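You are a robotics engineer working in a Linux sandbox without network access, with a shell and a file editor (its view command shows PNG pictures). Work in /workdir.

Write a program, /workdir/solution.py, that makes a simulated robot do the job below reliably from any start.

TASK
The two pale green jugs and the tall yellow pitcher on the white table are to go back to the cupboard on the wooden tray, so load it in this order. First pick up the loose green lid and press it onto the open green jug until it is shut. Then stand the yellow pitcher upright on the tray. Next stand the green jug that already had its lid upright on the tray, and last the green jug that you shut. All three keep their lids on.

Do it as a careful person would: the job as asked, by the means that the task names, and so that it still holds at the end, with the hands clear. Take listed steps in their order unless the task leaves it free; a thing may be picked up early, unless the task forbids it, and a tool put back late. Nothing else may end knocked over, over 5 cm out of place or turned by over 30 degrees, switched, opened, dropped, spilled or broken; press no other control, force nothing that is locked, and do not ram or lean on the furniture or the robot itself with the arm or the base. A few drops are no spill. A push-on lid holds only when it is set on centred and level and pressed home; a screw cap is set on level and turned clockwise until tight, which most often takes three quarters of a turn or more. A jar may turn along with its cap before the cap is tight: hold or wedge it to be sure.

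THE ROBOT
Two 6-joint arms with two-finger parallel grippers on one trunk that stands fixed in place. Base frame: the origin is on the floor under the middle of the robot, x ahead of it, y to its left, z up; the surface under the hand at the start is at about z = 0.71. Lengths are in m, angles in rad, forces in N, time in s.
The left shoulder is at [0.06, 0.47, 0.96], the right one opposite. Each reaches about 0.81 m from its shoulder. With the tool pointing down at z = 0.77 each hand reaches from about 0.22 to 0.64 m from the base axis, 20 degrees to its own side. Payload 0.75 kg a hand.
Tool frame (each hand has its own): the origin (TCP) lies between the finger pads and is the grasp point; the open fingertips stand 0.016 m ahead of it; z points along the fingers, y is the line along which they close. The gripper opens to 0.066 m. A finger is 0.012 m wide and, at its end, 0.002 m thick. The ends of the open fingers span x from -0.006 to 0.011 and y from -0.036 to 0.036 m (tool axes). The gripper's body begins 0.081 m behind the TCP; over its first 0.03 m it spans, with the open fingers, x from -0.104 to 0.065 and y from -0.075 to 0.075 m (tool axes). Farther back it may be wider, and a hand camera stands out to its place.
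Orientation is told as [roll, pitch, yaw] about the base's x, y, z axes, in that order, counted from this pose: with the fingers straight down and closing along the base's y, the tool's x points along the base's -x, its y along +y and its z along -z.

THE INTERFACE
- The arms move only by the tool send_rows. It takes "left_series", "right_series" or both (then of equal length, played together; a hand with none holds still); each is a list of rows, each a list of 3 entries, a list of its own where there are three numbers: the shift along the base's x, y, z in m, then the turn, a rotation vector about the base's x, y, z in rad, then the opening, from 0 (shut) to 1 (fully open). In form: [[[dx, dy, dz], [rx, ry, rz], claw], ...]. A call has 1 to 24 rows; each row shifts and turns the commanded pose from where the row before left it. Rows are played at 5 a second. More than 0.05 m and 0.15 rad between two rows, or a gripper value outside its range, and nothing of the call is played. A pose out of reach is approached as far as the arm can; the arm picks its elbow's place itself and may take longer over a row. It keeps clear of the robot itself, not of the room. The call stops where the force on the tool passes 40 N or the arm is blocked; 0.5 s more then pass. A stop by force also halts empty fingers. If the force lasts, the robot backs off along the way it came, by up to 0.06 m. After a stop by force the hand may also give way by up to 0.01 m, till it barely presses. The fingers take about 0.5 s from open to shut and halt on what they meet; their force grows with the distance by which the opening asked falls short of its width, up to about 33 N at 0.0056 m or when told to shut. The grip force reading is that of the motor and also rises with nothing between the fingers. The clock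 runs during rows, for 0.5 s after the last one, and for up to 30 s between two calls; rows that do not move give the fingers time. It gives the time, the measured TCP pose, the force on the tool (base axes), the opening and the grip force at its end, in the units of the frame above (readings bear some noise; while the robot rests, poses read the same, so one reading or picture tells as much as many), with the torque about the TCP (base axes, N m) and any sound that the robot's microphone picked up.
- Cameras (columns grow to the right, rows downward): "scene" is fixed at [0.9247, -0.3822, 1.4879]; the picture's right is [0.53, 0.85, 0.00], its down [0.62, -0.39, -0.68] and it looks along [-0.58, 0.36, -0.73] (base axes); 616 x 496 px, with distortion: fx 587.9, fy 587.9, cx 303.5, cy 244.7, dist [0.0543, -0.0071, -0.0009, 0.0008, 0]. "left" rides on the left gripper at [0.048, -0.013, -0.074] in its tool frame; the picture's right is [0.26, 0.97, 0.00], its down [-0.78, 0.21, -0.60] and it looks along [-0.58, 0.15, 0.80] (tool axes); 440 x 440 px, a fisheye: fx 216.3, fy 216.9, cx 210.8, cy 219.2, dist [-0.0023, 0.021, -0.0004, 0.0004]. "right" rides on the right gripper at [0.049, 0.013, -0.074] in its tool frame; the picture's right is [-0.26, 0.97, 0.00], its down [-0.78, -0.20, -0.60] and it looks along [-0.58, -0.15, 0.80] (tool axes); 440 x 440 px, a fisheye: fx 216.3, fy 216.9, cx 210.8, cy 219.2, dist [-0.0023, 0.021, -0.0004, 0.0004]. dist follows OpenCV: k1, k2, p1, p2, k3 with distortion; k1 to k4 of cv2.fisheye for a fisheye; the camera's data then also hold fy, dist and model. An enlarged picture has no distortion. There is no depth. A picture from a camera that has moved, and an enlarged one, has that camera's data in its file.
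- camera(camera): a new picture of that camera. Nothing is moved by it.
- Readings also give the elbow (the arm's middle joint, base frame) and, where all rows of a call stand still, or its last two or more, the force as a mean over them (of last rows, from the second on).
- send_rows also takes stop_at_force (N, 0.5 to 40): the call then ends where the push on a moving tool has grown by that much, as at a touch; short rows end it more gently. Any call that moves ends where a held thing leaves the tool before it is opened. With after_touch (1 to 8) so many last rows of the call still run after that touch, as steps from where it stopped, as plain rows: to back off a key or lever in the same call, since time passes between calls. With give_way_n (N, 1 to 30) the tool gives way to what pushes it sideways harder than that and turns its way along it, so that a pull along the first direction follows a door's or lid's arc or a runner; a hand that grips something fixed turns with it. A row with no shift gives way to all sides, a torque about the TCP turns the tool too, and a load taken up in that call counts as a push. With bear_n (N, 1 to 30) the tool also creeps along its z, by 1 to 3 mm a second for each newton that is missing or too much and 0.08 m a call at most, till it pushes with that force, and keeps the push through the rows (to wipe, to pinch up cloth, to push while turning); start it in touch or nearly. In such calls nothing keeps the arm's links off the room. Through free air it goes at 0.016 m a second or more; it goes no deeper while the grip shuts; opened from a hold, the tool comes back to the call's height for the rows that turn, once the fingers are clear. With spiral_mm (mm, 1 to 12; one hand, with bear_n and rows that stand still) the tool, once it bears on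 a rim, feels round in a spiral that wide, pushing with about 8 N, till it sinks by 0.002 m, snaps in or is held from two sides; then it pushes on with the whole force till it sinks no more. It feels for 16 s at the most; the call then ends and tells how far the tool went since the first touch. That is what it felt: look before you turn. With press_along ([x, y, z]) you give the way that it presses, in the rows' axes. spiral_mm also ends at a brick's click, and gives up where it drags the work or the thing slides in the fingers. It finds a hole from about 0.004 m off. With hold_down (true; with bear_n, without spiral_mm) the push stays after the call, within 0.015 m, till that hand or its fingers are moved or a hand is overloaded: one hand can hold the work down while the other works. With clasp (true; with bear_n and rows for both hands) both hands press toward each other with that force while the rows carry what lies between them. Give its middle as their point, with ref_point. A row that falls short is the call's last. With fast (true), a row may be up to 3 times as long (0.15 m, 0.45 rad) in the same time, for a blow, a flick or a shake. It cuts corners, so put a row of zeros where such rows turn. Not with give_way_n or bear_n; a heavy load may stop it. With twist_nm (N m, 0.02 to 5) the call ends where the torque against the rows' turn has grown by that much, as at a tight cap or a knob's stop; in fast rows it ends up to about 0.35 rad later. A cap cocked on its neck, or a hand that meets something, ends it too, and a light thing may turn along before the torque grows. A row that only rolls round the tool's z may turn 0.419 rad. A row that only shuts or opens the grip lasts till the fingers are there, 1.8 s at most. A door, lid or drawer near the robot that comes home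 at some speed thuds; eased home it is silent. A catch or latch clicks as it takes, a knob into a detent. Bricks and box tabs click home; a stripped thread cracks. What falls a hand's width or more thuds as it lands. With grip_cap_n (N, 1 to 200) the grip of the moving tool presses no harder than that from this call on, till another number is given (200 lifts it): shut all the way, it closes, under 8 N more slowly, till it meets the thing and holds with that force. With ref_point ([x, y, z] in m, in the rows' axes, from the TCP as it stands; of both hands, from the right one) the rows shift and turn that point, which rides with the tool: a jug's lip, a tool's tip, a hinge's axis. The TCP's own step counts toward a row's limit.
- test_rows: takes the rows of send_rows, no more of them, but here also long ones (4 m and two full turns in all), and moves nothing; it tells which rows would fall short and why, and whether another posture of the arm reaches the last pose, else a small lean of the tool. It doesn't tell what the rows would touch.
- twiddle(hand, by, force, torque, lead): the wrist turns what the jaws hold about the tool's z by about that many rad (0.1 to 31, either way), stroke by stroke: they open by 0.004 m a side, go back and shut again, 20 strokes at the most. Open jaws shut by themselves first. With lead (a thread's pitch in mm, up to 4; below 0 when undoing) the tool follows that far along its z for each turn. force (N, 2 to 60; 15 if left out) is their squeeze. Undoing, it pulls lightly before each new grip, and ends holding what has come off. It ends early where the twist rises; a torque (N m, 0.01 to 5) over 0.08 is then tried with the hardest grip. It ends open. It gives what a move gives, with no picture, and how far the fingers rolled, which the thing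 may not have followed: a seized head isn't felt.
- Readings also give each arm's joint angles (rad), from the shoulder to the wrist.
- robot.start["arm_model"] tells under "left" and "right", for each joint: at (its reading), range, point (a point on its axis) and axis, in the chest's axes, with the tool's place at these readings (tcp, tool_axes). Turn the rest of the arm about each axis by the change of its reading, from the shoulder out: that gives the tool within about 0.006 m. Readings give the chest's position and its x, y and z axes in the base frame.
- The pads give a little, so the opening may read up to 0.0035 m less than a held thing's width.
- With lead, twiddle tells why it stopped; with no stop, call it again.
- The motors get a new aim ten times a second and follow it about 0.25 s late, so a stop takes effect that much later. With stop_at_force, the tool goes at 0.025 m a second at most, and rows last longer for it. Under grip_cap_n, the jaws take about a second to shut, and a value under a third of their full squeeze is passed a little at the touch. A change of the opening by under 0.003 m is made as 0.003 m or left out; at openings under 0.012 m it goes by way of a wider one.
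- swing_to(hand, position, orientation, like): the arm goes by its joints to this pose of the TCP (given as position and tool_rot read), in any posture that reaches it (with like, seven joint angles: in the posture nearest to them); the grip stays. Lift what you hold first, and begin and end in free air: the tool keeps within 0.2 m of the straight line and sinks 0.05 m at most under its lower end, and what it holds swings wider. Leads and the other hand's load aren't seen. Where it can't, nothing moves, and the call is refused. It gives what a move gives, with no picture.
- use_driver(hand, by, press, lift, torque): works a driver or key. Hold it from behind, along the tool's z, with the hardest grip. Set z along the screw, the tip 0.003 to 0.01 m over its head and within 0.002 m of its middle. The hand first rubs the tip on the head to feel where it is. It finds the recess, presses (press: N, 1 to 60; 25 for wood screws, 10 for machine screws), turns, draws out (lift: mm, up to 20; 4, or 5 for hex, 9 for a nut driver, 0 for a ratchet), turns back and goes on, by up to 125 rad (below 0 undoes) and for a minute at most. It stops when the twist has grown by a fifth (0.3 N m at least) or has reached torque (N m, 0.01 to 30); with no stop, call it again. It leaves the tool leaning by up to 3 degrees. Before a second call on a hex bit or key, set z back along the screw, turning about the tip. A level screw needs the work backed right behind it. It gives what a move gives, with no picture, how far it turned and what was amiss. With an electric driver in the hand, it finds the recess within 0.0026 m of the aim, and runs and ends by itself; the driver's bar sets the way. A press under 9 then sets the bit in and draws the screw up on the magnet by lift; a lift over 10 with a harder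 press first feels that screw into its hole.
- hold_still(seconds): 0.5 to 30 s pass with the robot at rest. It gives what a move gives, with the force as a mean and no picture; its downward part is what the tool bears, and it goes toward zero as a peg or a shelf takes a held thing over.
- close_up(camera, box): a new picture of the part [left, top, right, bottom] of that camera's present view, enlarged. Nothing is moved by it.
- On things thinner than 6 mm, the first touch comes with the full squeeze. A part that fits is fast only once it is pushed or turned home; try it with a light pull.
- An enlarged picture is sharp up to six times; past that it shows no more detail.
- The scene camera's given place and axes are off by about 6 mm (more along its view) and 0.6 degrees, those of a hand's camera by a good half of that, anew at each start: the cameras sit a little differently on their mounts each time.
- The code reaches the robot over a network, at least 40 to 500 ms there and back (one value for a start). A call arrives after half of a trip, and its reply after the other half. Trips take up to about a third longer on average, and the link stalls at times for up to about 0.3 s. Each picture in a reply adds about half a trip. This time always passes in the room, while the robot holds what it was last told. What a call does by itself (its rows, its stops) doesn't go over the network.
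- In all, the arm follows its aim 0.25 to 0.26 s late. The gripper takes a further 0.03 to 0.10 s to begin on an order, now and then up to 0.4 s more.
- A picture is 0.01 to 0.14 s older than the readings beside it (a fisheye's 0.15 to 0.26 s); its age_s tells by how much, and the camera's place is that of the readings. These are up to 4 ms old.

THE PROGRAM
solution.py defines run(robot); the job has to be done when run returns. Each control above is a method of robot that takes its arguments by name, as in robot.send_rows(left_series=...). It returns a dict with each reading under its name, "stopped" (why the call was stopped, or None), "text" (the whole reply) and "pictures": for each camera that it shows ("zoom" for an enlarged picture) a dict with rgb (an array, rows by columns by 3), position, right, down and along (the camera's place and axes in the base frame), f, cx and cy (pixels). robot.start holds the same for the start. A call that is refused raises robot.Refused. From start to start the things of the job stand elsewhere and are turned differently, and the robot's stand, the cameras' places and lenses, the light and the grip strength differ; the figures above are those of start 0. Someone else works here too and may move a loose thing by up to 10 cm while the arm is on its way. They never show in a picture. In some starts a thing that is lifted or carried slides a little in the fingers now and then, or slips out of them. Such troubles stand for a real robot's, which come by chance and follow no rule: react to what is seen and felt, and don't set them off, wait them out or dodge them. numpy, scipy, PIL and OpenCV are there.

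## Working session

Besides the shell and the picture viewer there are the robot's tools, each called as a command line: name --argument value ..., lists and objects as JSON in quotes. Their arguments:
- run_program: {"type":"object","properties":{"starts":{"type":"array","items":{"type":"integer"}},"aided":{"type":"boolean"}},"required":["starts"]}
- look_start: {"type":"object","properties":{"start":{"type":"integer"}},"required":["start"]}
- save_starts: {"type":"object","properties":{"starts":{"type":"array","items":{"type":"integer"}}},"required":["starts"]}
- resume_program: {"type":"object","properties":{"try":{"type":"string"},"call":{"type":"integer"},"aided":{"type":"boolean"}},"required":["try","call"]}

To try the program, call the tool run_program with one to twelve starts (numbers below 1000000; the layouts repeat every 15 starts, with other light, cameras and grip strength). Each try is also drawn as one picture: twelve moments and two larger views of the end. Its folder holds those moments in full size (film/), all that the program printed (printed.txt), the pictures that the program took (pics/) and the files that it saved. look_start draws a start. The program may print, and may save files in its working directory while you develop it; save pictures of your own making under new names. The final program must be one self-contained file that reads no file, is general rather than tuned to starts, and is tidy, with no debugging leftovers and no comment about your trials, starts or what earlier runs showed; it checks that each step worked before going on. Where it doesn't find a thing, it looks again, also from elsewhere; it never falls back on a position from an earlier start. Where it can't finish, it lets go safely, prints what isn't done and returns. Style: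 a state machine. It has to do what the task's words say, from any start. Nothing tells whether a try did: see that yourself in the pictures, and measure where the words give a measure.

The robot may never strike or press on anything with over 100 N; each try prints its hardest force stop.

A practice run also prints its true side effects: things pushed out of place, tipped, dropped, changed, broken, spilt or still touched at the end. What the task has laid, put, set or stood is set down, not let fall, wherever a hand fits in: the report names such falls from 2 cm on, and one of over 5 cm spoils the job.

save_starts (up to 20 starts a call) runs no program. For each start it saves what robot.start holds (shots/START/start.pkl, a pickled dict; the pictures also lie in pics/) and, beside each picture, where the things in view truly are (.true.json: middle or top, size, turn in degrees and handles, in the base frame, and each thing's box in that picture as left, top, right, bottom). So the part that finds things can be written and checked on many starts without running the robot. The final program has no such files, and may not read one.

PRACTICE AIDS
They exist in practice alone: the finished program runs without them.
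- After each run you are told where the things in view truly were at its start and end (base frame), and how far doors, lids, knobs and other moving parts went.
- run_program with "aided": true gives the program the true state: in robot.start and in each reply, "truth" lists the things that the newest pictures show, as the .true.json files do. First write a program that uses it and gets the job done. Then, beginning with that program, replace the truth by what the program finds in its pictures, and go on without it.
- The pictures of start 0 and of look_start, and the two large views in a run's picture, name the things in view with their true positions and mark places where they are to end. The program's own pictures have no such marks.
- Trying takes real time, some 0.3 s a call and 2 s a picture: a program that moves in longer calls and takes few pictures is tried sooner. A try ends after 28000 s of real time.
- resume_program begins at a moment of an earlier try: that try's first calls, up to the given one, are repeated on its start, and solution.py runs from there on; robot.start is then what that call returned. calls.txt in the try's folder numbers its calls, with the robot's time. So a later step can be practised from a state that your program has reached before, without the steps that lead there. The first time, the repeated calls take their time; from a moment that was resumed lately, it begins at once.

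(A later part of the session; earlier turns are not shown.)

```bash
cd /workdir; cat dev/p6_plan.py
```

```text
# ---------------------------------------------------------------- planning
# Obstacles are upright solids: a rectangle rounded off by a radius that changes with height.
# Rows: x, y, half length, half width, radius below, radius above, bottom, top. A handle comes last.

JUG_SOLIDS = [(0, 0, 0, 0, 0.041, 0.054, 0, 0.184), (0, 0, 0, 0, 0.018, 0.018, 0.18, 0.2),
              (-0.05, 0, 0, 0, 0.002, 0.01, 0.15, 0.174), (0.074, 0, 0.024, 0.011, 0, 0, 0.057, 0.169)]
SOLIDS = {
    'tray': [(0, s * 0.132, 0.2, 0.008, 0, 0, 0, 0.045) for s in (-1, 1)]
    + [(s * 0.192, 0, 0.008, 0.14, 0, 0, 0, 0.062) for s in (-1, 1)],
    'lid': [(0, 0, 0, 0, 0.052, 0.052, 0, 0.038), (0, 0, 0, 0, 0.018, 0.018, 0, 0.052)],
    'open jug': JUG_SOLIDS[:1] + JUG_SOLIDS[2:],
    'shut jug': JUG_SOLIDS,
    'pitcher': [(0, 0, 0, 0, 0.055, 0.069, 0, 0.242), (0, 0, 0, 0, 0.032, 0.032, 0.24, 0.256),
                (-0.065, 0, 0, 0, 0.002, 0.013, 0.19, 0.233), (0.09, 0, 0.029, 0.011, 0, 0, 0.05, 0.224)],
}
TABLE = (0, 0, 2, 2, 0, 0, 0, TABLE_Z)
BOARD = (-0.05, 0, 0.25, 0.62, 0, 0, 0, 0.845)
UNEXPLORED = (0.6, 0, 0.4, 0.8, 0, 0, 0, 0.96)
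MAST = (-0.15, 0, 0, 0, 0.08, 0.08, 0, 2)
HANDLE_GRIPS = {'pitcher': (0.112, 0.183, 0.05), 'shut jug': (0.093, 0.128, 0.0)}  # radius, height, slant of the bar
RIB_HEIGHTS = {'lid': 0.0465, 'shut jug': LID_SEAT + 0.0465, 'pitcher': 0.2505}
GRIP_OPENING = 0.034
APPROACH = 0.075
ROLL_COST = 0.5


def placed_solids(rows, pose=Pose()):
    rows = np.array(rows, float)
    centres = Pose(pose.p, rot_z(pose.yaw))(rows[:, :3] * [1, 1, 0])
    return np.c_[centres[:, :2], rows[:, 2:6], rows[:, 6:] + pose.p[2], np.full(len(rows), pose.yaw)]


def gaps_to(solids, points, radii):
    """The distance of a set of balls from each of the solids."""
    x, y, half_x, half_y, r_low, r_high, low, high, yaw = solids.T.astype(np.float32)
    px, py, pz = np.moveaxis(points.astype(np.float32), -1, 0)[..., None]
    u = np.abs((px - x) * np.cos(yaw) + (py - y) * np.sin(yaw)) - half_x
    v = np.abs((py - y) * np.cos(yaw) - (px - x) * np.sin(yaw)) - half_y
    across = np.sqrt(np.maximum(u, 0) ** 2 + np.maximum(v, 0) ** 2) \
        - r_low - (r_high - r_low) * np.clip((pz - low) / (high - low), 0, 1)
    above = np.maximum(low - pz, pz - high)
    distance = np.where((across > 0) & (above > 0), np.sqrt(across ** 2 + above ** 2), np.maximum(across, above))
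    return (distance - np.reshape(radii, (-1, 1))).min(-2)


def skin(shape):
    """Points on the surface of a thing, in its own frame."""
    points = []
    for x, _, half_x, half_y, r_low, r_high, low, high in SOLIDS[shape]:
        levels = np.linspace(0, 1, int((high - low) / 0.06) + 2)
        if half_x:
            points.append(slab(half_y, *((x + half_x, low + (high - low) * t) for t in levels)))
        else:
            rings = [(r_low + (r_high - r_low) * t, low + (high - low) * t) for t in levels]
            points.append(lathe(*rings, count=16 if r_high > 0.04 else 2) + [x, 0, 0])
    return np.vstack(points)


def comfort(q):
    """How well a joint path (..., steps, 6) keeps off limits, full stretch and a straight wrist: 1 is best, below 0 is unfit."""
    margins = np.stack([(np.minimum(q - JOINT_LOW, JOINT_HIGH - q).min(-1) - 0.06) / 0.2,
                        (np.abs(q[..., 4]) - 0.25) / 0.4, (q[..., 2] - ELBOW_SKEW - 0.25) / 0.5]).min((0, -1))
    smooth = np.abs(np.diff(q, axis=-2)).max((-1, -2), initial=0) < 0.7
    return np.where(smooth & np.isfinite(margins), np.minimum(margins, 1), -1)


def roominess(gap):
    """The worth of a clearance; too little is unfit."""
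    return np.where(gap > 0.005, -(np.maximum(0.03 - gap, 0) / 0.015) ** 2, -np.inf)


def best_of(hopes, loss):
    """The index and value of the best hope after its loss (0 or less), which is costly and so worked out lazily."""
    order = np.argsort(-hopes)
    best = None, -np.inf
    for first in range(0, min(len(order), 1600), 40):
        batch = order[first:first + 40]
        batch = batch[hopes[batch] > best[1] + 0.2]
        if not len(batch):
            break
        values = hopes[batch] + loss(batch)
        if values.max() > best[1]:
            best = batch[np.argmax(values)], values.max()
    return best


def backed_off(tool, distance):
    return tool.shifted(-tool.R[..., 2] * np.asarray(distance)[..., None])


class Grasp:
    """A way to take a thing with one arm and bend of its wrist.

    hold is the tool's pose in the thing's frame as the fingers arrive; grip is the thing's pose in the tool frame
    once they have shut and squared it up."""

    def __init__(self, name, side, bend, hold, grip, value):
        self.name, self.side, self.bend, self.hold, self.grip, self.value = name, side, bend, hold, grip, value


class Planner:
    def __init__(self, world):
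        self.world = world
        self.random = np.random.default_rng(0)
        self.failed_grasps = set()
        self.ribs = {'lid': 0.0, 'lidded jug': 0.0, 'open jug': 0.0, 'pitcher': 1.13}  # each rib's yaw on its thing

    def obstacles(self, side, skip=(), no_handle=None):
        other = shoulder('left' if side == 'right' else 'right')
        solids = [placed_solids([BOARD, MAST, (*other[:2], 0, 0, 0.25, 0.25, 0.85, 1.4),
                                 (*shoulder(side)[:2], 0, 0, 0.08, 0.08, 0, 1.0)])]
        if any(name not in self.world.things for name in VESSELS):
            solids.append(placed_solids([UNEXPLORED]))
        for name, thing in self.world.things.items():
            rows = SOLIDS[thing.shape]
            if not thing.turn_known and name != 'lid':
                reach = rows[-1][0] + rows[-1][2]
                rows = rows + [(0, 0, 0, 0, reach, reach, *rows[-1][6:])]
            if name not in skip and not thing.carrier:
                solids.append(placed_solids(rows[:-1] if name == no_handle else rows, self.world.pose(name)))
                if thing.stray:
                    solids.append(solids[-1] + min(thing.stray, STRAY) * np.array([0, 0, 0, 0, 1, 1, 0, 0, 0]))
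        return np.vstack(solids)

    @staticmethod
    def gaps(side, q, solids, opening, load=None):
        """The arm's clearance from each solid, the table and itself; a load is given as points in the tool frame."""
        centres, radii = arm_balls(side, q, opening)
        radii[:16] -= 0.007  # the fingers are seen from close by and need less room
        gaps = gaps_to(solids, centres, radii)
        if load is not None:
            gaps = np.minimum(gaps, gaps_to(solids, forward(side, q)(load), 0.001))
        own = norm(centres[..., 16:-11, None, :] - centres[..., None, -7:, :]) - radii[16:-11, None] - radii[-7:]
        return np.concatenate([gaps, gaps_to(placed_solids([TABLE]), centres, radii), own.min((-1, -2))[..., None] + 0.02], -1)

    def gap(self, *arguments):
        return self.gaps(*arguments).min(-1)

    def route(self, side, start, goal, opening, load=None):
        """Joint waypoints from start to goal that keep clear of everything."""
        solids = self.obstacles(side)
        ends = self.gaps(side, np.array([start, goal]), solids, opening, load)
        ends = np.minimum(ends, np.clip(ends.min(1, keepdims=True), 0.012, 0.04)) - 0.004
        flips = start[4] * goal[4] < 0
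        for spread in (0, 0.15, 0.3, 0.3, 0.5, 0.5, 0.8, 0.8):
            count = 120 if spread else 1
            vias = start + (goal - start) * np.sort(self.random.random((count, 2, 1)), 1) \
                + spread * (self.random.normal(size=(count, 2, 6)) * [0.7, 0.7, 0.7, 1, 1, 0.5] - [0, 0.6, 0.3, 0, 0, 0])
            if flips:  # the wrist passes through straight while the other joints rest
                vias[:, 1] = vias[:, 0]
            vias[..., 4] = np.sign([start[4], goal[4]]) * (0.3 if flips else np.maximum(np.abs(vias[..., 4]), 0.3))
            vias = np.clip(vias, JOINT_LOW + [0.1, 0.1, 0.5, 0.1, 0.1, 0.1], JOINT_HIGH - 0.1)
            corners = np.concatenate([np.broadcast_to(start, (count, 1, 6)), vias, np.broadcast_to(goal, (count, 1, 6))], 1)
            legs = np.diff(corners, axis=1)

            def blocked(batch):
                q = corners[batch, :3, None] + legs[batch, :, None] * np.linspace(0, 1, 16)[:, None]
                need = np.minimum(ends[0] + 0.06 * norm(q - start)[..., None], ends[1] + 0.06 * norm(q - goal)[..., None])
                clear = self.gaps(side, q, solids, opening, load) > np.minimum(need, 0.035)
                return np.where(clear.all((1, 2, 3)), 0, -np.inf)

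            index, _ = best_of(-norm(legs * [2, 2, 1.5, 1, 1, 0.5]).sum(1), blocked)
            if index is not None:
                return corners[index, 1:]
        raise Setback(f'no clear way for the {side} arm')

    def viewpoint(self, side, point, variety=0.0):
        """Joint angles from which the hand's camera looks down on a point, or None."""
        bearing = np.arctan2(*(point - shoulder(side))[1::-1])
        swing, lean, distance = (g.ravel() for g in np.meshgrid(np.linspace(-1.2, 1.2, 7), np.linspace(0, 0.9, 7), [0.14, 0.18, 0.24]))
        R = pointing(bearing + swing, lean)
        q = inverse(side, backed_off(Pose(point - 0.025 * R[..., 0], R), distance), 1)
        ease = comfort(q[:, None])
        hopes = ease - 1.5 * lean - 0.3 * np.abs(swing) - 10 * np.abs(distance - 0.18) + variety * self.random.normal(size=len(q))
        solids = self.obstacles(side)
        index, _ = best_of(np.where(ease > 0, hopes, -np.inf),
                           lambda batch: roominess(self.gap(side, q[batch], solids, FULL_OPENING) - 0.025))
        return None if index is None else q[index]

    def grasps(self, name, pivot, holds, **exempt):
        """The fit ones among the holds (pose, worth), also skewed about the pivot, for either arm and bend."""
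        found = []
        solids = {side: self.obstacles(side, **exempt) for side in MIRROR}
        for side, bend, skew, (square, worth) in product(MIRROR, (1, -1), (0, -0.2, 0.2, -0.4, 0.4, -0.55, 0.55), holds):
            hold = Pose(pivot, rot_z(skew)) @ square.shifted(-pivot)
            tool = self.world.pose(name) @ hold
            q = np.vstack([inverse(side, backed_off(tool, np.linspace(APPROACH, 0, 6)), bend),
                           inverse(side, tool.shifted(np.outer([0.035, 0.07], UP)), bend)])
            ease = comfort(q)
            if ease > 0:
                room = roominess(self.gap(side, q[:6], solids[side], GRIP_OPENING).min())
                doubt = sum(np.exp(-3 * norm(hold.offset_from(g.hold)) ** 2)
                            for g in self.failed_grasps if (g.name, g.side) == (name, side))
                value = worth + ease + room - doubt - 4 * abs(skew) - 0.1 * (bend < 0)
                found.append(Grasp(name, side, bend, hold, square.inverse(), float(value)))
        return found

    def rib_grasps(self, name, worth=0):
        """Pinches on the rib of a lid."""
        rib = RIB_HEIGHTS[self.world.things[name].shape] * UP
        axes = [(pointing(self.ribs[name] + end, lean), lean) for end, lean in product((0, np.pi), np.radians([5, 15, 25, 35, 45]))]
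        holds = [(Pose(rib - R @ [0.003, 0, 0.010], R), worth - 1.5 * abs(lean - 0.25)) for R, lean in axes]
        return self.grasps(name, rib, holds, skip=[name])

    def handle_grasps(self, name):
        """Grips on the handle's upright bar, with one finger through the loop."""
        radius, height, slant = HANDLE_GRIPS[self.world.things[name].shape]
        bar = np.array([radius, 0, height])
        holds = [(Pose(bar, rot_y(slant) @ pointing(way * np.pi / 2, lean, roll)), -1.2 * abs(lean - 1.3) - ROLL_COST * (roll == 0))
                 for way, lean, roll in product((-1, 1), np.radians([35, 50, 60, 70, 80, 90]), (0, np.pi))]
        return self.grasps(name, bar, holds, no_handle=name)

    @staticmethod
    def best_grasp(grasps, sequel):
        """The grasp that does best together with what has to follow it (whose worth is 1 at most)."""
        best = None, -np.inf
        for grasp in sorted(grasps, key=lambda g: -g.value):
            if grasp.value + 1 > best[1] + 0.2:
                value = grasp.value + sequel(grasp)
                best = (grasp, value) if value > best[1] else best
        if best[0] is None:
            raise Setback('no grasp is in reach')
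        return best[0]

    def stations(self, grasp):
        """Joint angles from which to look on the way to a grasp: well away if there is room, then just in front."""
        front = backed_off(self.world.pose(grasp.name) @ grasp.hold, APPROACH)
        away = backed_off(front, np.array([0.07, 0.07, 0.04, 0.0])).shifted(np.outer([0.03, 0.08, 0.08, 0.1], UP))
        q = inverse(grasp.side, away, grasp.bend)
        room = self.gap(grasp.side, np.nan_to_num(q), self.obstacles(grasp.side), FULL_OPENING)
        return [*q[(comfort(q[:, None]) > 0) & (room > 0.025)][:1], inverse(grasp.side, front, grasp.bend)]

    def lid_grasp(self):
        """A pinch on the lid's rib with which the same arm can also press the lid onto the jug."""
        return self.best_grasp(self.rib_grasps('lid'), lambda g: self.lid_turn(g.side, g.grip)[2])

    def lid_turn(self, side, grip):
        """The yaw of the lid on the jug that suits the arm best, the wrist's bend for it, and its worth."""
        yaw, bend = (g.ravel() for g in np.meshgrid(np.radians(np.arange(-180, 180, 10)), [1, -1]))
        lids = Pose(self.world.pose('open jug').p + np.outer([LID_SEAT, 0.19, 0.22], UP), rot_z(yaw[:, None]))
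        q = inverse(side, lids @ grip.inverse(), bend[:, None])
        solids = self.obstacles(side, skip=['open jug', 'lid'])
        ease = comfort(q)
        hopes = np.where(ease > 0, ease - 0.5 * np.abs(q[:, 0, 3]) - 0.1 * np.abs(q[:, 0, 5]) - 0.3 * (bend < 0), -np.inf)
        index, value = best_of(hopes, lambda batch: roominess(self.gap(side, q[batch], solids, 0.02).min(1)))
        return (0, 1, value) if index is None else (yaw[index], bend[index], value)

    def vessel_grasp(self, name, slots):
        """A grasp with which the vessel can reach the tray: by the handle, or by the lid where that is out of reach."""
        return self.best_grasp(self.handle_grasps(name) + self.rib_grasps(name, -4), lambda g: self.carriage(
            name, g.side, g.bend, g.grip, self.world.pose(name) @ g.hold @ g.grip, slots)[1])

    def carriage(self, name, side, bend, grip, start, slots):
        """The vessel's poses from start to a place on the tray near its slot, and their worth.

        slots holds the slot of this vessel and of those still to come, in the tray's frame."""
        tray, shape = self.world.pose('tray'), self.world.things[name].shape
        x, y, spin, height = (g.ravel() for g in np.meshgrid(
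            np.linspace(-0.12, 0.12, 13), np.linspace(-0.06, 0.06, 7), np.radians(np.arange(-195, 196, 15)), [0.068, 0.088]))
        goal = tray(np.c_[x, y, np.full(len(x), TRAY_FLOOR)])
        hopes = -15 * norm(goal - tray(slots[name])) - 0.25 * np.abs(spin) - 15 * (height - 0.068)
        share = np.r_[0, np.linspace(0, 1, 10), 1, 1]
        points = start.p + (goal - start.p)[:, None] * share[:, None]
        points[:, 1:-2, 2] = TABLE_Z + height[:, None]
        points[:, -2, 2] += 0.025
        poses = Pose(points, rot_z(start.yaw + spin[:, None] * share))
        tools = poses @ grip.inverse()
        q = np.concatenate([inverse(side, tools, bend),
                            inverse(side, backed_off(tools[:, -1:], np.array([0.5, 1]) * APPROACH), bend)], 1)
        ease = comfort(q)
        solids, load = self.obstacles(side, skip=[name]), grip(skin(shape))
        later = [placed_solids(JUG_SOLIDS[:1], Pose(tray(slot))) for other, slot in slots.items() if other != name]

        def loss(batch):
            gaps = np.c_[self.gap(side, q[batch, 1:-3], solids, GRIP_OPENING, load), self.gap(side, q[batch, -3:], solids, GRIP_OPENING)]
            value = roominess(gaps) @ np.r_[np.full(gaps.shape[1] - 3, 0.2), 0.7, 0.7, 0.7]
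            if later:
                value += np.maximum(roominess(gaps_to(np.vstack(later), poses[batch, -1](skin(shape)), 0.01).min(-1)), -5)
            return value

        index, value = best_of(np.where(ease > 0, hopes + ease, -np.inf), loss)
        return (None if index is None else poses[index]), value

    def is_free(self, name, side, pose):
        """Whether a vessel at pose stands on the tray and clear of everything."""
        gaps = gaps_to(self.obstacles(side, skip=[name]), pose(skin(self.world.things[name].shape)), 0)
        return self.world.floor(*pose.p[:2]) > TABLE_Z and gaps.min() > 0.002

    def slots(self):
        """A zigzag of three places on the tray, each on the side from which its vessel comes."""
        now = self.world.pose('tray').inverse()(np.array([self.world.pose(name).p for name in VESSELS]))
        zigzag = np.array([(0.1, -0.04, TRAY_FLOOR), (-0.01, 0.06, TRAY_FLOOR), (-0.12, -0.06, TRAY_FLOOR)])
        options = [zigzag * [sx, sy, 1] for sx in (1, -1) for sy in (1, -1)]
        return dict(zip(VESSELS, min(options, key=lambda places: np.sum((places - now) ** 2))))
```

```bash
cd /workdir; cat dev/p1_base.py dev/p2_arm.py dev/p3_shapes.py
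```

```text
from enum import Enum
from itertools import product

import cv2
import numpy as np
from scipy.spatial.transform import Rotation

TABLE_Z = 0.71
UP = np.array([0.0, 0.0, 1.0])
DOWN = np.diag([-1.0, 1.0, -1.0])


class Setback(Exception):
    """A step did not work out; the state machine decides how to go on."""


# ---------------------------------------------------------------- geometry

def axis_turn(a, i, j):
    R = np.zeros(np.shape(a) + (3, 3)) + np.eye(3)
    R[..., i, i] = R[..., j, j] = np.cos(a)
    R[..., j, i] = np.sin(a)
    R[..., i, j] = -np.sin(a)
    return R


def rot_y(a):
    return axis_turn(a, 2, 0)


def rot_z(a):
    return axis_turn(a, 0, 1)


def turn(vector):
    return Rotation.from_rotvec(vector).as_matrix()


def turn_vector(matrix):
    return Rotation.from_matrix(matrix).as_rotvec()


def wrap(a, period=2 * np.pi):
    return (a + period / 2) % period - period / 2


def norm(v):
    return np.sqrt(np.sum(np.square(v), axis=-1))


def unit(v):
    return v / (norm(v)[..., None] + 1e-12)


class Pose:
    """A rigid placement, or an array of them: position p and rotation matrix R."""

    def __init__(self, p=(0, 0, 0), R=np.eye(3)):
        p, R = np.asarray(p, float), np.asarray(R, float)
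        shape = np.broadcast_shapes(p.shape[:-1], R.shape[:-2])
        self.p, self.R = np.broadcast_to(p, shape + (3,)), np.broadcast_to(R, shape + (3, 3))

    @staticmethod
    def upright(x, y, z, yaw):
        return Pose(np.stack(np.broadcast_arrays(x, y, z), -1), rot_z(yaw))

    def __getitem__(self, index):
        return Pose(self.p[index], self.R[index])

    def __matmul__(self, other):
        return Pose(self.p + (self.R @ other.p[..., None])[..., 0], self.R @ other.R)

    def __call__(self, points):
        """Carries points from this frame into the outer one."""
        return points @ np.swapaxes(self.R, -1, -2) + (self.p if self.p.ndim == 1 else self.p[..., None, :])

    def inverse(self):
        back = np.swapaxes(self.R, -1, -2)
        return Pose(-(back @ self.p[..., None])[..., 0], back)

    def shifted(self, shift):
        return Pose(self.p + shift, self.R)

    def nudged(self, step):
        """Shifted by step[:3] and turned about its own origin by step[3:]."""
        return Pose(self.p + step[..., :3], turn(step[..., 3:]) @ self.R)

    def offset_from(self, other):
        """The step that nudges other onto this pose."""
        return np.concatenate([self.p - other.p, turn_vector(self.R @ np.swapaxes(other.R, -1, -2))], -1)

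    def line_to(self, other, count):
        return self.nudged(np.linspace(0, 1, count)[:, None] * other.offset_from(self))

    @property
    def yaw(self):
        return np.arctan2(self.R[..., 1, 0] - self.R[..., 0, 1], self.R[..., 0, 0] + self.R[..., 1, 1])

    @property
    def tilt(self):
        return np.arccos(np.clip(self.R[..., 2, 2], -1, 1))


def pointing(heading, lean, roll=0.0):
    """Tool axes with the fingers leaning from straight down toward a heading."""
    return rot_z(heading) @ rot_y(-np.asarray(lean)) @ DOWN @ rot_z(roll)

# ---------------------------------------------------------------- the arms

MIRROR = {'left': -1, 'right': 1}
UPPER_ARM, FOREARM, HAND, ELBOW_SKEW = 0.3059, 0.300, 0.200, 0.1974
JOINT_LOW = np.array([-3.054, -1.815, 0.035, -3.054, -1.833, -3.054])
JOINT_HIGH = np.array([3.054, 1.2217, 3.107, 3.054, 2.199, 3.054])
JOINT_STIFFNESS = np.array([43.0, 265.0, 227.0, 10.0, 37.0, 10.0])
JOINT_PLAY = np.array([[0.002, 0.012, 0.005, 0.002, 0.002, 0.002],  # the lag that friction causes at once
                       [0.001, 0.006, 0.001, 0.000, 0.001, 0.000]])  # and what it adds on a longer way
PARKED = np.array([-0.3, -0.6, 1.8, 0.0, 1.7, 0.0])
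FULL_OPENING = 0.066


def shoulder(side):
    return np.array([0.06, -0.47 * MIRROR[side], 0.96])


def limbs(side, q):
    """The tool's pose, the elbow and the wrist at joint angles q."""
    s = MIRROR[side]
    base = rot_z(s * q[..., 0])
    elbow = shoulder(side) + (base @ rot_y(q[..., 1] + ELBOW_SKEW))[..., 2] * UPPER_ARM
    fore = base @ rot_y(q[..., 1] + q[..., 2])
    wrist = elbow + fore[..., 2] * FOREARM
    R = fore @ rot_z(s * q[..., 3]) @ rot_y(q[..., 4]) @ rot_z(s * q[..., 5])
    return Pose(wrist + R[..., 2] * HAND, R), elbow, wrist


def forward(side, q):
    return limbs(side, q)[0]


def jacobian(side, q):
    return forward(side, q + 1e-5 * np.eye(6)).offset_from(forward(side, q)).T / 1e-5


def inverse(side, tool, bend):
    """Joint angles with the elbow up and the wrist bent to the side bend (1 or -1); NaN out of reach."""
    s = MIRROR[side]
    x, y, z = np.moveaxis(tool.p - tool.R[..., 2] * HAND - shoulder(side), -1, 0)
    span = np.sqrt(x * x + y * y + z * z)
    bearing, slope = np.arctan2(y, x), np.arctan2(np.hypot(x, y), z)
    with np.errstate(invalid='ignore'):
        upper = slope - np.arccos((UPPER_ARM ** 2 + span ** 2 - FOREARM ** 2) / (2 * UPPER_ARM * span))
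        fore = slope + np.arccos((FOREARM ** 2 + span ** 2 - UPPER_ARM ** 2) / (2 * FOREARM * span))
    M = np.swapaxes(rot_z(bearing) @ rot_y(fore), -1, -2) @ tool.R
    return np.stack(np.broadcast_arrays(
        s * bearing, upper - ELBOW_SKEW, fore - upper + ELBOW_SKEW,
        s * np.arctan2(bend * M[..., 1, 2], bend * M[..., 0, 2]),
        bend * np.arccos(np.clip(M[..., 2, 2], -1, 1)),
        s * np.arctan2(bend * M[..., 2, 1], -bend * M[..., 2, 0])), -1)


def within_limits(q):
    return np.all((q > JOINT_LOW) & (q < JOINT_HIGH), axis=-1)


def sag(q):
    return np.array([0, -0.008 - 0.022 * np.sin(q[1] + ELBOW_SKEW), -0.009, 0, 0, 0])


def paced(path, step):
    """Waypoints along a joint path, at most step apart and easing in and out."""
    along = np.r_[0, np.cumsum(np.abs(np.diff(path, axis=0) * [2, 2, 1.5, 1, 1, 0.7]).max(1) + 1e-9)]
    count = int(np.ceil(along[-1] / step)) + 2 * (along[-1] > step / 2)
    speed = np.minimum(np.minimum(np.arange(1, count + 1), np.arange(count, 0, -1)), 3)
    at = np.cumsum(speed) / speed.sum() * along[-1]
    return np.stack([np.interp(at, along, column) for column in path.T], 1)


class Link:
    """The line to the robot. It keeps the newest readings and what was heard."""

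    def __init__(self, robot):
        self.robot = robot
        self.readings = dict(robot.start)
        self.sounds = ''

    def call(self, control, **arguments):
        try:
            reply = getattr(self.robot, control)(**arguments)
        except self.robot.Refused as refusal:
            raise Setback(f'{control} was refused: {refusal}')
        self.readings.update(reply)
        self.sounds += str(reply.get('heard') or '')
        return reply


class Arm:
    """Drives one arm by its joint readings and makes up for its sag and friction."""

    def __init__(self, link, side):
        self.link, self.side = link, side
        self.claw = 1.0
        self.offsets = np.zeros(6)
        self.command = self.joints + sag(self.joints)
        self.sense = np.zeros((2, 6))

    def reading(self, name):
        return self.link.readings[f'{self.side}_{name}']

    @property
    def read_pose(self):
        return Pose(self.reading('position'), Rotation.from_euler('xyz', self.reading('tool_rot')).as_matrix() @ DOWN)

    @property
    def joints(self):
        """The true joint angles: those read, refined by the finer pose reading, plus their offsets."""
        q = np.delete(self.reading('joint angles'), 2)
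        scale = np.array([1, 1, 1, 0.2, 0.2, 0.2])
        J = jacobian(self.side, q) * scale[:, None]
        miss = self.read_pose.offset_from(forward(self.side, q)) * scale
        return q + np.linalg.solve(J.T @ J + 1e-3 * np.eye(6), J.T @ miss) + self.offsets

    @property
    def bend(self):
        return np.sign(self.joints[4])

    @property
    def opening(self):
        return self.reading('gripper_width')

    @property
    def lag(self):
        """How far the command is ahead of the joints, beyond the usual sag and friction."""
        q = self.joints
        return self.command - q - sag(q) - np.sum(JOINT_PLAY * self.sense, 0)

    def strain(self, free_lag):
        """How much farther the command lies below the tool than it did in free air."""
        return jacobian(self.side, self.joints)[2] @ (free_lag - self.lag)

    def send(self, rows):
        for first in range(0, len(rows), 24):
            reply = self.link.call('send_rows', **{f'{self.side}_series': rows[first:first + 24]})
            if reply['stopped']:
                self.swing(self.joints)
                raise Setback(f'the {self.side} arm was stopped: {reply["stopped"]}')

    def swing(self, q):
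        """Goes to the joint angles q by the joints themselves, which also sets the command afresh."""
        self.command, self.sense = q - self.offsets + sag(q), np.zeros((2, 6))
        pose = forward(self.side, self.command)
        self.link.call('swing_to', hand=self.side, position=pose.p.tolist(), like=np.insert(self.command, 2, 0).tolist(),
                       orientation=Rotation.from_matrix(pose.R @ DOWN).as_euler('xyz').tolist())

    def play(self, commands):
        """Sends joint commands as rows and checks that the arm keeps up with them."""
        for first in range(0, len(commands), 20):
            batch, rows = commands[first:first + 20], []
            poses = forward(self.side, np.vstack([self.command, batch]))
            for step in poses[1:].offset_from(poses[:-1]):
                count = int(max(norm(step[:3]) / 0.049, norm(step[3:]) / 0.149)) + 1
                rows += [[(step[:3] / count).tolist(), (step[3:] / count).tolist(), self.claw]] * count
            self.command = batch[-1]
            self.send(rows)
            if np.abs(self.lag).max() > 0.3:
                self.swing(self.joints)
                raise Setback(f'the {self.side} arm did not follow')

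    def follow(self, path, step=0.06):
        """Goes from the present joint angles through those of the path."""
        q, lag, commands = self.joints, self.lag, []
        for waypoint in paced(np.vstack([q, path]), step):
            self.sense = np.clip(self.sense + (waypoint - q) / [[0.001], [0.015]], -1, 1)
            q = waypoint
            commands.append(q + lag + sag(q) + np.sum(JOINT_PLAY * self.sense, 0))
        self.play(np.array(commands))

    def settle(self, goal, tolerance, tries=10):
        """Creeps on until the tool is within tolerance of where the joint angles goal put it."""
        for _ in range(tries):
            q = self.joints
            miss = forward(self.side, goal).offset_from(forward(self.side, q))
            if max(norm(miss[:3]), 0.15 * norm(miss[3:])) < tolerance:
                break
            self.follow(np.where(np.abs(goal - q) > 0.4 * tolerance * np.array([1, 1, 2, 3, 3, 5]), goal, q))

    def bear_down(self, force):
        """Pushes straight down harder by that many N."""
        self.play([self.command - force * jacobian(self.side, self.joints)[2] / JOINT_STIFFNESS])

    def relax(self, free_lag):
        """Takes back whatever the arm pushes with."""
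        self.play(self.command + np.outer([0.5, 1], free_lag - self.lag))

    def grip(self, opening):
        claw = float(np.clip(opening / FULL_OPENING, 0, 1))
        if claw != self.claw:
            self.claw = claw
            self.send([[[0, 0, 0], [0, 0, 0], claw]] * 2)

# ---------------------------------------------------------------- what the things look like
# A vessel's frame stands under its axis with x toward the handle; the lid's x runs along its rib.

class Part:
    """A convex piece of a thing, the colour cue that marks its outline, and whether it shows the thing's turn."""

    def __init__(self, vertices, cue, pointer=False):
        self.vertices = np.asarray(vertices, float)
        self.cue, self.pointer = cue, pointer


def lathe(*profile, count=60):
    a = np.linspace(0, 2 * np.pi, count, endpoint=False)
    return np.vstack([np.c_[r * np.cos(a), r * np.sin(a), np.full(count, z)] for r, z in profile])


def slab(half_width, *outline):
    return np.array([(x, y, z) for x, z in outline for y in (-half_width, half_width)])


def handle(cue, *sections):
    """Pieces between cross-sections, each given as half width, outer corner and inner corner."""
    return [Part(np.vstack([slab(*a), slab(*b)]), cue, True) for a, b in zip(sections, sections[1:])]


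def green_lid(z):
    return Part(lathe((0.0517, z + 0.028), (0.0517, z + 0.034)), 'green')


TRAY_FLOOR = 0.009
LID_SEAT = 0.147
JUG_RIM = 0.1726
JUG = [Part(lathe((0.0388, 0), (0.0401, 0.008), (0.050, 0.165)), 'tint')] + handle(
    'tint', (0.0104, (0.05, 0.169), (0.05, 0.154)), (0.0104, (0.0804, 0.169), (0.075, 0.154)),
    (0.0104, (0.097, 0.1535), (0.0872, 0.150)), (0.0104, (0.0972, 0.105), (0.0914, 0.105)),
    (0.0053, (0.091, 0.0587), (0.0841, 0.0587)))
SHAPES = {
    'tray': [Part(np.vstack([slab(0.138, (-0.199, 0), (0.199, 0)), slab(0.14, (-0.2, 0.0434), (0.2, 0.0434))]), 'wood')]
    + [Part(np.vstack([slab(0.14, (0.2 * s, 0.0434), (0.189 * s, 0.0434)),
                       slab(0.065, (0.2 * s, 0.062), (0.189 * s, 0.062))]), 'wood') for s in (-1, 1)],
    'lid': [green_lid(0), Part(lathe((0.0488, 0), (0.0495, 0.028)), 'green'),
            Part(slab(0.005, (-0.017, 0.038), (-0.017, 0.052), (0.017, 0.052), (0.017, 0.038)), 'shade', True)],
    'open jug': [Part(lathe((0.0522, JUG_RIM)), 'rim')] + JUG,
    'shut jug': [green_lid(LID_SEAT)] + JUG,
    'pitcher': [Part(lathe((0.0687, 0.232), (0.0687, 0.238), (0.066, 0.2417)), 'yellow'),
                Part(lathe((0.048, 0), (0.0548, 0.008), (0.0682, 0.228)), 'yellow'),
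                Part([(-0.077, 0, 0.231), (-0.062, 0.028, 0.231), (-0.062, -0.028, 0.231), (-0.064, 0, 0.19)], 'yellow')]
    + handle('yellow', (0.0102, (0.064, 0.2236), (0.064, 0.2105)), (0.0102, (0.1006, 0.2236), (0.095, 0.2105)),
             (0.0102, (0.1188, 0.207), (0.107, 0.203)), (0.0102, (0.113, 0.115), (0.1045, 0.115)),
             (0.0102, (0.0888, 0.0678), (0.0833, 0.0693)), (0.0102, (0.058, 0.0505), (0.058, 0.0541))),
}
DISCS = {'lid': (0.0517, 0.033), 'open jug': (0.0522, JUG_RIM), 'shut jug': (0.0517, LID_SEAT + 0.032),
         'pitcher': (0.0687, 0.236)}  # radius and height of the round top


def fingers(opening, grown=False):
    """The two finger blades in the tool frame; grown, they also cover their carriages."""
    sections = [(0.016, (-0.0015, 0.0082), (0, 0.002)), (-0.04, (-0.021, 0.0197), (0.0053, 0.0255))]
    if grown:
        sections += [(-0.045, (-0.021, 0.02), (0.002, 0.036)), (-0.07, (-0.021, 0.02), (0.0, 0.036))]
    blade = np.array([(x, y + opening / 2, z) for z, xs, ys in sections for x in xs for y in ys])
    return [Part(blade * [1, s, 1], 'dark') for s in (-1, 1)]


def arm_balls(side, q, opening):
    """Balls that cover an arm (centres, radii): sixteen for the fingers, the rest of the hand, nine from the wrist back."""
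    hand = np.array(
        [(x, s * (opening / 2 + y), z, r) for x, y, z, r in (
            (0.003, 0.001, 0.012, 0.005), (0.002, 0.004, -0.003, 0.007), (-0.006, 0.010, -0.02, 0.008),
            (0.008, 0.010, -0.02, 0.008), (-0.011, 0.016, -0.04, 0.011), (0.01, 0.016, -0.04, 0.011),
            (-0.006, 0.02, -0.062, 0.016), (0.006, 0.02, -0.062, 0.016)) for s in (-1, 1)]
        + [(x, y, -0.098, 0.02) for y in (-0.059, -0.03, 0, 0.03, 0.059) for x in (-0.008, 0.008)]
        + [(-0.085, 0, -0.105, 0.034), (-0.045, 0, -0.12, 0.02), (0.054, 0.014 * MIRROR[side], -0.082, 0.014),
           (0, 0, -0.13, 0.032), (0, 0, -0.165, 0.032)])
    tool, elbow, wrist = limbs(side, q)
    links = [wrist + (elbow - wrist) * t for t in np.linspace(0, 1, 7)] \
        + [elbow + (shoulder(side) - elbow) * t for t in (0.2, 0.4)]
    centres = np.concatenate([tool(hand[:, :3]), np.stack(links, -2)], -2)
    return centres, np.r_[hand[:, 3], np.full(len(links), 0.04)]
```

```bash
cd /workdir; for f in b.sh bi.sh t_dbg.py t_inj.py t_faults.py rp.py oj2.py ed.py sm.py; do echo "=== $f"; cat dev/$f; done; ls runs | tail -30; nproc
```

```text
=== b.sh
#!/bin/bash
cd /workdir; dev/mk.sh ${1:-1500} p1_base.py p2_arm.py p3_shapes.py p4_see.py p5_world.py p6_plan.py p7_job.py t_dbg.py
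=== bi.sh
#!/bin/bash
# practice build with faults from dev/t_faults.py
cd /workdir; dev/mk.sh ${1:-2400} p1_base.py p2_arm.py p3_shapes.py p4_see.py p5_world.py p6_plan.py p7_job.py t_dbg.py t_faults.py t_inj.py
=== t_dbg.py

# ---- practice-only logging
import pickle, copy, time, os
np.set_printoptions(suppress=True,linewidth=200,precision=4)
SNAPS=[]; TRACE=[]; CUR={'state':'start','n':0,'truth':[],'pic':None}
_call=Link.call
def _logged(self,control,**a):
    o=_call(self,control,**a); CUR['n']+=1
    if o.get('truth') is not None and control in('camera','close_up'): CUR['truth']=o['truth']
    if control in('camera','close_up'): CUR['pic']=list(o['pictures'].values())[0]
    else:
        job=CUR.get('job'); arm=job.arm if job else None
        if arm: TRACE.append(dict(n=CUR['n'],state=CUR['state'],t=o['time'],side=arm.side,q=arm.joints,cmd=arm.command.copy(),tool=job.tool.p,f=arm.reading('force'),w=arm.opening,heard=o.get('heard'),stopped=o['stopped'],off=arm.offsets.copy()))
        if o.get('heard'): print('   heard',o['heard'],'call',CUR['n'],'t',o['time'])
    return o
Link.call=_logged
def true_pose(w,name):
    kind={'tray':'wooden tray','lid':'jug lid','pitcher':'pitcher'}.get(name,'jug'); p=w.pose(name); best=None
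    for t in CUR['truth']:
        if t['name']!=kind: continue
        y=np.radians(t['yaw']-(0 if name=='tray' else 90)); c=np.array(t['centre'],float)
        c[:2]-={'pitcher':0.021,'jug':0.0195}.get(kind,0)*np.array([np.cos(y),np.sin(y)]); c[2]-={'pitcher':0.116,'jug':0.0865,'jug lid':0.026,'wooden tray':0.031}[kind]
        if norm(c-p.p)<0.13 and(best is None or norm(c-p.p)<norm(best[0]-p.p)): best=(c,y,t.get('tilt',0))
    return best
def overlay(w,v,gain=1.5):
    sc=w.stage(v,w.state); im=np.clip(CUR['pic']['rgb']*gain,0,255).astype(np.uint8).copy()
    for o in outlines(v,sc,list(sc)):
        for p in v.project(sc[o.name][1](o.points)): cv2.circle(im,tuple(np.round(p*16).astype(int)),12,(255,0,0) if o.part.cue!='tint' else (0,0,255),-1,cv2.LINE_AA,4)
    return im
def snapshot(w):
    return dict(state=w.state.copy(),cov=w.cov.copy(),shapes=dict(w.shapes),things={n:dict(t.__dict__,anchor=(t.anchor.p.copy(),t.anchor.R.copy())) for n,t in w.things.items()},
      readings={k:v for k,v in w.link.readings.items() if k not in('pictures','truth','text','arm_model')},focus=w.focus,last=copy.deepcopy(w.last_joints),mounts={s:(m.p.copy(),m.R.copy()) for s,m in w.mounts.items()})
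_absorb=World.absorb
def _abs(self,view):
    snap=snapshot(self); t0=time.process_time(); seen=_absorb(self,view); k=len(SNAPS)
    pic=dict(CUR['pic']); pic['rgb']=cv2.imencode('.png',pic['rgb'])[1]
    SNAPS.append(dict(snap,pic=pic,side=view.side,truth=CUR['truth'],step=CUR['state'],seen=seen))
    cv2.imwrite('o%03d.jpg'%k,overlay(self,view)[...,::-1])
    o=[]
    for n in self.things:
        t=true_pose(self,n); p=self.pose(n); s=('+' if n in seen else '-')+{'lidded jug':'J','open jug':'O','lid':'L','tray':'T','pitcher':'P'}[n]+('' if self.things[n].turn_known else '?')
        if t is not None and (n in seen or self.things[n].carrier):
            d=(p.p-t[0])*1000; s+='(%.1f %.1f%s %.0f)'%(d[0],d[1],' z%.1f t%.1f/%.1f'%(d[2],np.degrees(p.tilt),t[2]) if self.things[n].carrier else '',np.degrees(wrap(p.yaw-t[1],np.pi if n in('lid','tray') else 2*np.pi)))
        o.append(s)
    print('  o%03d %s %.1fs'%(k,view.side or 'scene',time.process_time()-t0),' '.join(o))
    return seen
World.absorb=_abs
def _wrap(name):
    f=getattr(Job,name)
    def g(self):
        CUR['state']=name; CUR['job']=self; print('%s %s call %d t %.0f'%(name.upper(),self.name,CUR['n'],self.link.readings['time']),'w %.4f'%self.arm.opening if self.arm else '')
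        return f(self)
    setattr(Job,name,g)
for _s in State:
    if _s is not State.DONE: _wrap(_s.value)
_cg=Job.choose_grasp
def _cg2(self):
    g=_cg(self); print('   grasp',g.side,g.bend,'lean %.0f'%np.degrees(np.arccos(-g.hold.R[2,2])),'U' if g.hold.R[2,0]>0 else 'd','skew %.0f'%np.degrees((g.hold@g.grip).yaw),'rib' if norm(g.hold.p[:2])<.05 else 'handle','v %.1f'%g.value); return g
Job.choose_grasp=_cg2
_desc=Job.descend
def _desc2(self,*a):
    lag=self.arm.lag; r=_desc(self,*a); print('   descend below %.1f strain %.1f'%(r*1000,self.arm.strain(lag)*1000)); return r
Job.descend=_desc2
_run=run
def run(robot):
    import sys,io,traceback
    out=sys.stdout; sys.stdout=buf=io.StringIO()
    try: _run(robot)
    except BaseException: traceback.print_exc(file=buf)
    finally:
        sys.stdout=out; open('log.txt','w').write(buf.getvalue()); pickle.dump((SNAPS,TRACE),open('log.pkl','wb'))
        L=buf.getvalue().splitlines(); print('\n'.join([l for l in L if l[:1].islower() or l.startswith(('Not','Trace'))][-8:]))
=== t_inj.py

# ---- practice-only fault injection
import re as _re
_m=_re.search(r'start(\d+)',os.getcwd()); FAULTS=[dict(f) for f in INJ.get(int(_m.group(1)),[])] if _m else []
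BLIND=[0]
def _wrap2(name):
    f=getattr(Job,name)
    def g(self):
        CUR['sends']=0
        for x in FAULTS:
            if x['kind']=='move' and not x.get('done') and x['state']==name and x['step']==self.name:
                x['done']=1; step=np.array([*x['by'][:2],0,0,0,x['by'][2]]); print('   INJECT',x)
                for n in x['things']: self.world.things[n].anchor=self.world.things[n].anchor.nudged(step)
                BLIND[0]=x.get('blind',0)
        return f(self)
    setattr(Job,name,g)
for _s in State:
    if _s is not State.DONE: _wrap2(_s.value)
_obs=Job.observe
def _obs2(self,*a):
    if BLIND[0]: BLIND[0]-=1; print('   blind'); return True
    return _obs(self,*a)
Job.observe=_obs2
_send=Arm.send
def _send2(self,rows):
    CUR['sends']=CUR.get('sends',0)+1; job=CUR.get('job')
    for x in FAULTS:
        if x['kind']=='slip' and not x.get('done') and x['state']==CUR['state'] and x['step']==job.name and (len(rows)>=x['rows'] if 'rows' in x else CUR['sends']==x['send']):
            x['done']=1; print('   INJECT',x,len(rows)); k=int(len(rows)*x.get('at',0.6)); z=[0,0,0]
            _send(self,rows[:k]+[[z,z,0]]+[[z,z,x['open']/FULL_OPENING]]*x.get('long',2)+[[z,z,0]]*3)
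            print('   width after slip',self.opening)
            if self.opening<0.002:
                self.swing(self.joints); raise Setback('injected: the thing left the tool')
            return _send(self,rows[k:])
    return _send(self,rows)
Arm.send=_send2
=== t_faults.py
def mv(state,step,things,by,blind=0): return dict(kind='move',state=state,step=step,things=things.split(','),by=by,blind=blind)
def sl(state,step,open_,**k): return dict(kind='slip',state=state,step=step,open=open_,**k)
INJ={
3000:[],
3001:[mv('reach','lid','lid',(0.06,0.03,0.4),1),mv('reach','pitcher','pitcher',(0.02,-0.07,0.3),1),mv('study','lidded jug','lidded jug',(0.07,0.05,-0.4))],
3002:[mv('bring','lid','open jug',(0.0,-0.06,0.3)),mv('carry','pitcher','tray',(0.05,0.05,0.0)),mv('reach','lidded jug','lidded jug',(0.03,0.03,0.2),2)],
3003:[sl('lift','lid',0.025,send=1),sl('lift','pitcher',0.025,send=1,at=1),sl('carry','lidded jug',0.025,rows=9,at=0.3)],
}
=== rp.py
# restores logged moments
from lab import *
use('p1_base.py','p2_arm.py','p3_shapes.py','p4_see.py','p5_world.py','p6_plan.py','p7_job.py')
class FakeRobot:
    def __init__(s,start): s.start=start
def load(d): return pickle.load(open('/workdir/runs/'+d+'/log.pkl','rb'))
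def picture(s):
    p=dict(s['pic']); p['rgb']=cv2.imdecode(p['rgb'],1); return p
def restore(s):
    link=Link(FakeRobot(s['readings'])); arms={k:Arm(link,k) for k in MIRROR}
    w=World.__new__(World); w.link,w.arms=link,arms; w.shapes=dict(s['shapes']); w.things={}; w.focus=s.get('focus')
    for n,t in s['things'].items():
        th=Thing(t['shape'],None); th.__dict__.update(t); th.anchor=Pose(*t['anchor']); w.things[n]=th
    w.mounts={k:Pose(*m) for k,m in s['mounts'].items()}; w.last_joints=dict(s['last']); w.adopt(s['state'].copy(),s['cov'].copy())
    return w,View(picture(s),s['side'])
def true_pose(w,name,truth):
    kind={'tray':'wooden tray','lid':'jug lid','pitcher':'pitcher'}.get(name,'jug'); p=w.pose(name); best=None
    for t in truth:
        if t['name']!=kind: continue
        y=np.radians(t['yaw']-(0 if name=='tray' else 90)); c=np.array(t['centre'],float)
        c[:2]-={'pitcher':0.021,'jug':0.0195}.get(kind,0)*np.array([np.cos(y),np.sin(y)]); c[2]-={'pitcher':0.116,'jug':0.0865,'jug lid':0.026,'wooden tray':0.031}[kind]
        if norm(c-p.p)<0.13 and(best is None or norm(c-p.p)<norm(best[0]-p.p)): best=(c,y,t.get('tilt',0))
    return best
def overlay(w,v,gain=1.5,scale=1,balls=False):
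    sc=w.stage(v,w.state); im=cv2.resize(np.clip(v.rgb*gain,0,255).astype(np.uint8),None,fx=scale,fy=scale,interpolation=cv2.INTER_CUBIC)
    for o in outlines(v,sc,list(sc)):
        for p in v.project(sc[o.name][1](o.points)): cv2.circle(im,tuple(np.round(((p+.5)*scale-.5)*16).astype(int)),12,(255,0,0) if o.part.cue!='tint' else (0,0,255),-1,cv2.LINE_AA,4)
    if balls:
        for c,r in zip(*v.balls): cv2.circle(im,tuple(np.round(v.project(c)*scale).astype(int)),int(r*v.focal[0]/norm(c-v.camera.p)*scale),(0,200,255),1,cv2.LINE_AA)
    return im
def line(w,seen,truth):
    o=[]
    for n in w.things:
        t=true_pose(w,n,truth); p=w.pose(n); s=('+' if n in seen else '-')+{'lidded jug':'J','open jug':'O','lid':'L','tray':'T','pitcher':'P'}[n]+('' if w.things[n].turn_known else '?')
        if t is not None and (n in seen or w.things[n].carrier):
            d=(p.p-t[0])*1000; s+='(%.1f %.1f%s %.0f)'%(d[0],d[1],' z%.1f t%.1f/%.1f'%(d[2],np.degrees(p.tilt),t[2]) if w.things[n].carrier else '',np.degrees(wrap(p.yaw-t[1],np.pi if n in('lid','tray') else 2*np.pi)))
        o.append(s)
    return ' '.join(o)
=== oj2.py
import sys; sys.path.insert(0,'/workdir/dev')
from rp import *
import collections,time
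O=pickle.load(open('/workdir/tmp/oj.pkl','rb')); c=collections.Counter(); err=collections.defaultdict(list); last=None; t0=time.time()
for i,(d,k,side,step,seen,tk,pm) in enumerate(O):
    if not side and i%4: continue
    if d!=last: S,T=load(d); last=d
    s=S[k]; w,v=restore(s); sn=w.absorb(v); ok='open jug' in sn
    c[(bool(side),step,seen,ok)]+=1
    if not tk and side: c[('turn',w.things['open jug'].turn_known)]+=1
    t=true_pose(w,'open jug',s['truth'])
    if ok and t is not None:
        e=w.pose('open jug').p-t[0]; ye=np.degrees(wrap(w.pose('open jug').yaw-t[1]))
        if w.things['open jug'].turn_known and abs(ye)>8: print('yaw',d,k,ye)
        tl=true_pose(w,'lid',s['truth']) if 'lid' in w.things else None
        if step in('bring','insert') and tl is not None: err[(bool(side),step)].append(norm((e-(w.pose('lid').p-tl[0]))[:2])*1000)
    if not ok and side: print('miss',d,k,step,line(w,sn,s['truth']))
for k in sorted(c,key=str): print(k,c[k])
for k in err: print(k,np.percentile(err[k],[50,90,100]))
print(time.time()-t0)
=== ed.py
def sub(p,*pairs):
    p='/workdir/dev/'+p; s=open(p).read()
    for a,b in pairs:
        if isinstance(a,tuple):
            assert s.count(a[0])==1,(p,a,s.count(a[0])); i=s.index(a[0]); j=s.index(a[1],i) if a[1] else len(s); s=s[:i]+b+s[j:]
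        else:
            assert s.count(a)==1,(p,a,s.count(a)); s=s.replace(a,b)
    open(p,'w').write(s)
=== sm.py
# one-line summaries of runs: true movements of things that are not carried, slides in the grip, setbacks
import sys,re
sys.path.insert(0,'/workdir/dev')
from rp import *
def events(S):
    last={}; o=[]; pend={}
    for k,s in enumerate(S):
        w,_=restore(dict(s,pic=dict(s['pic'],rgb=cv2.imencode('.png',np.zeros((4,4,3),np.uint8))[1])))
        for n,th in w.things.items():
            t=true_pose(w,n,s['truth'])
            if t is None: continue
            if th.carrier:
                rel=w.tool(th.carrier).inverse()(t[0]); key=('c',n)
                if key in last and norm(rel-last[key][0])>0.008 and last[key][1]==k-1: o.append('o%03d %s SLIDE %s %s t%s'%(k,s['step'],n,np.round((rel-last[key][0])*1000),t[2]))
                last[key]=(rel,k); last.pop(n,None); continue
            if n in last:
                d=(t[0]-last[n][0])*1000; a=np.degrees(wrap(t[1]-last[n][1]))
                if norm(d)>4 or abs(a)>4 or abs(t[2]-last[n][2])>3: o.append('o%03d %s %s(%.0f %.0f %.0f y%.0f t%s)'%(k,s['step'],n,*d,a,t[2])); last[n]=t
            else: last[n]=t
    return o
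if __name__=='__main__':
  for d in sorted(glob.glob('/workdir/runs/%s_start*'%sys.argv[1]),key=lambda d:(d.split('_')[0],int(d.split('start')[-1]))):
    L=open(d+'/log.txt').read().splitlines(); S,T=load(d.split('/')[-1])
    g=[re.sub(r' +',' ',l.replace('grasp','').replace('right','r').replace('left','l').replace('lean ','').replace(' handle','').replace('skew ','s')).strip() for i,l in enumerate(L) if l.startswith('   grasp') and L[i-1].startswith('REACH')]
    de=['%.0f/%.0f'%(float(l.split()[2]),float(l.split()[4])) for l in L if 'descend' in l]
    print(d.split('/')[-1],len(S),'|',' '.join(de),'|','; '.join(g) if len(sys.argv)>2 else '','|','; '.join(events(S)[:8]),'|',[l[:60] for l in L if l[:1].islower() or l.startswith('Trace')][:5] or '')
016_start12
016_start13
016_start14
016_start5
016_start6
016_start9
018_start100
018_start101
018_start102
018_start103
018_start104
018_start105
018_start106
018_start107
019_start2001
019_start2002
019_start2003
019_start2004
019_start2005
019_start2006
019_start2007
019_start2008
019_start2009
019_start2010
019_start2011
019_start2012
020_start3000
020_start3001
020_start3002
020_start3003
2
```

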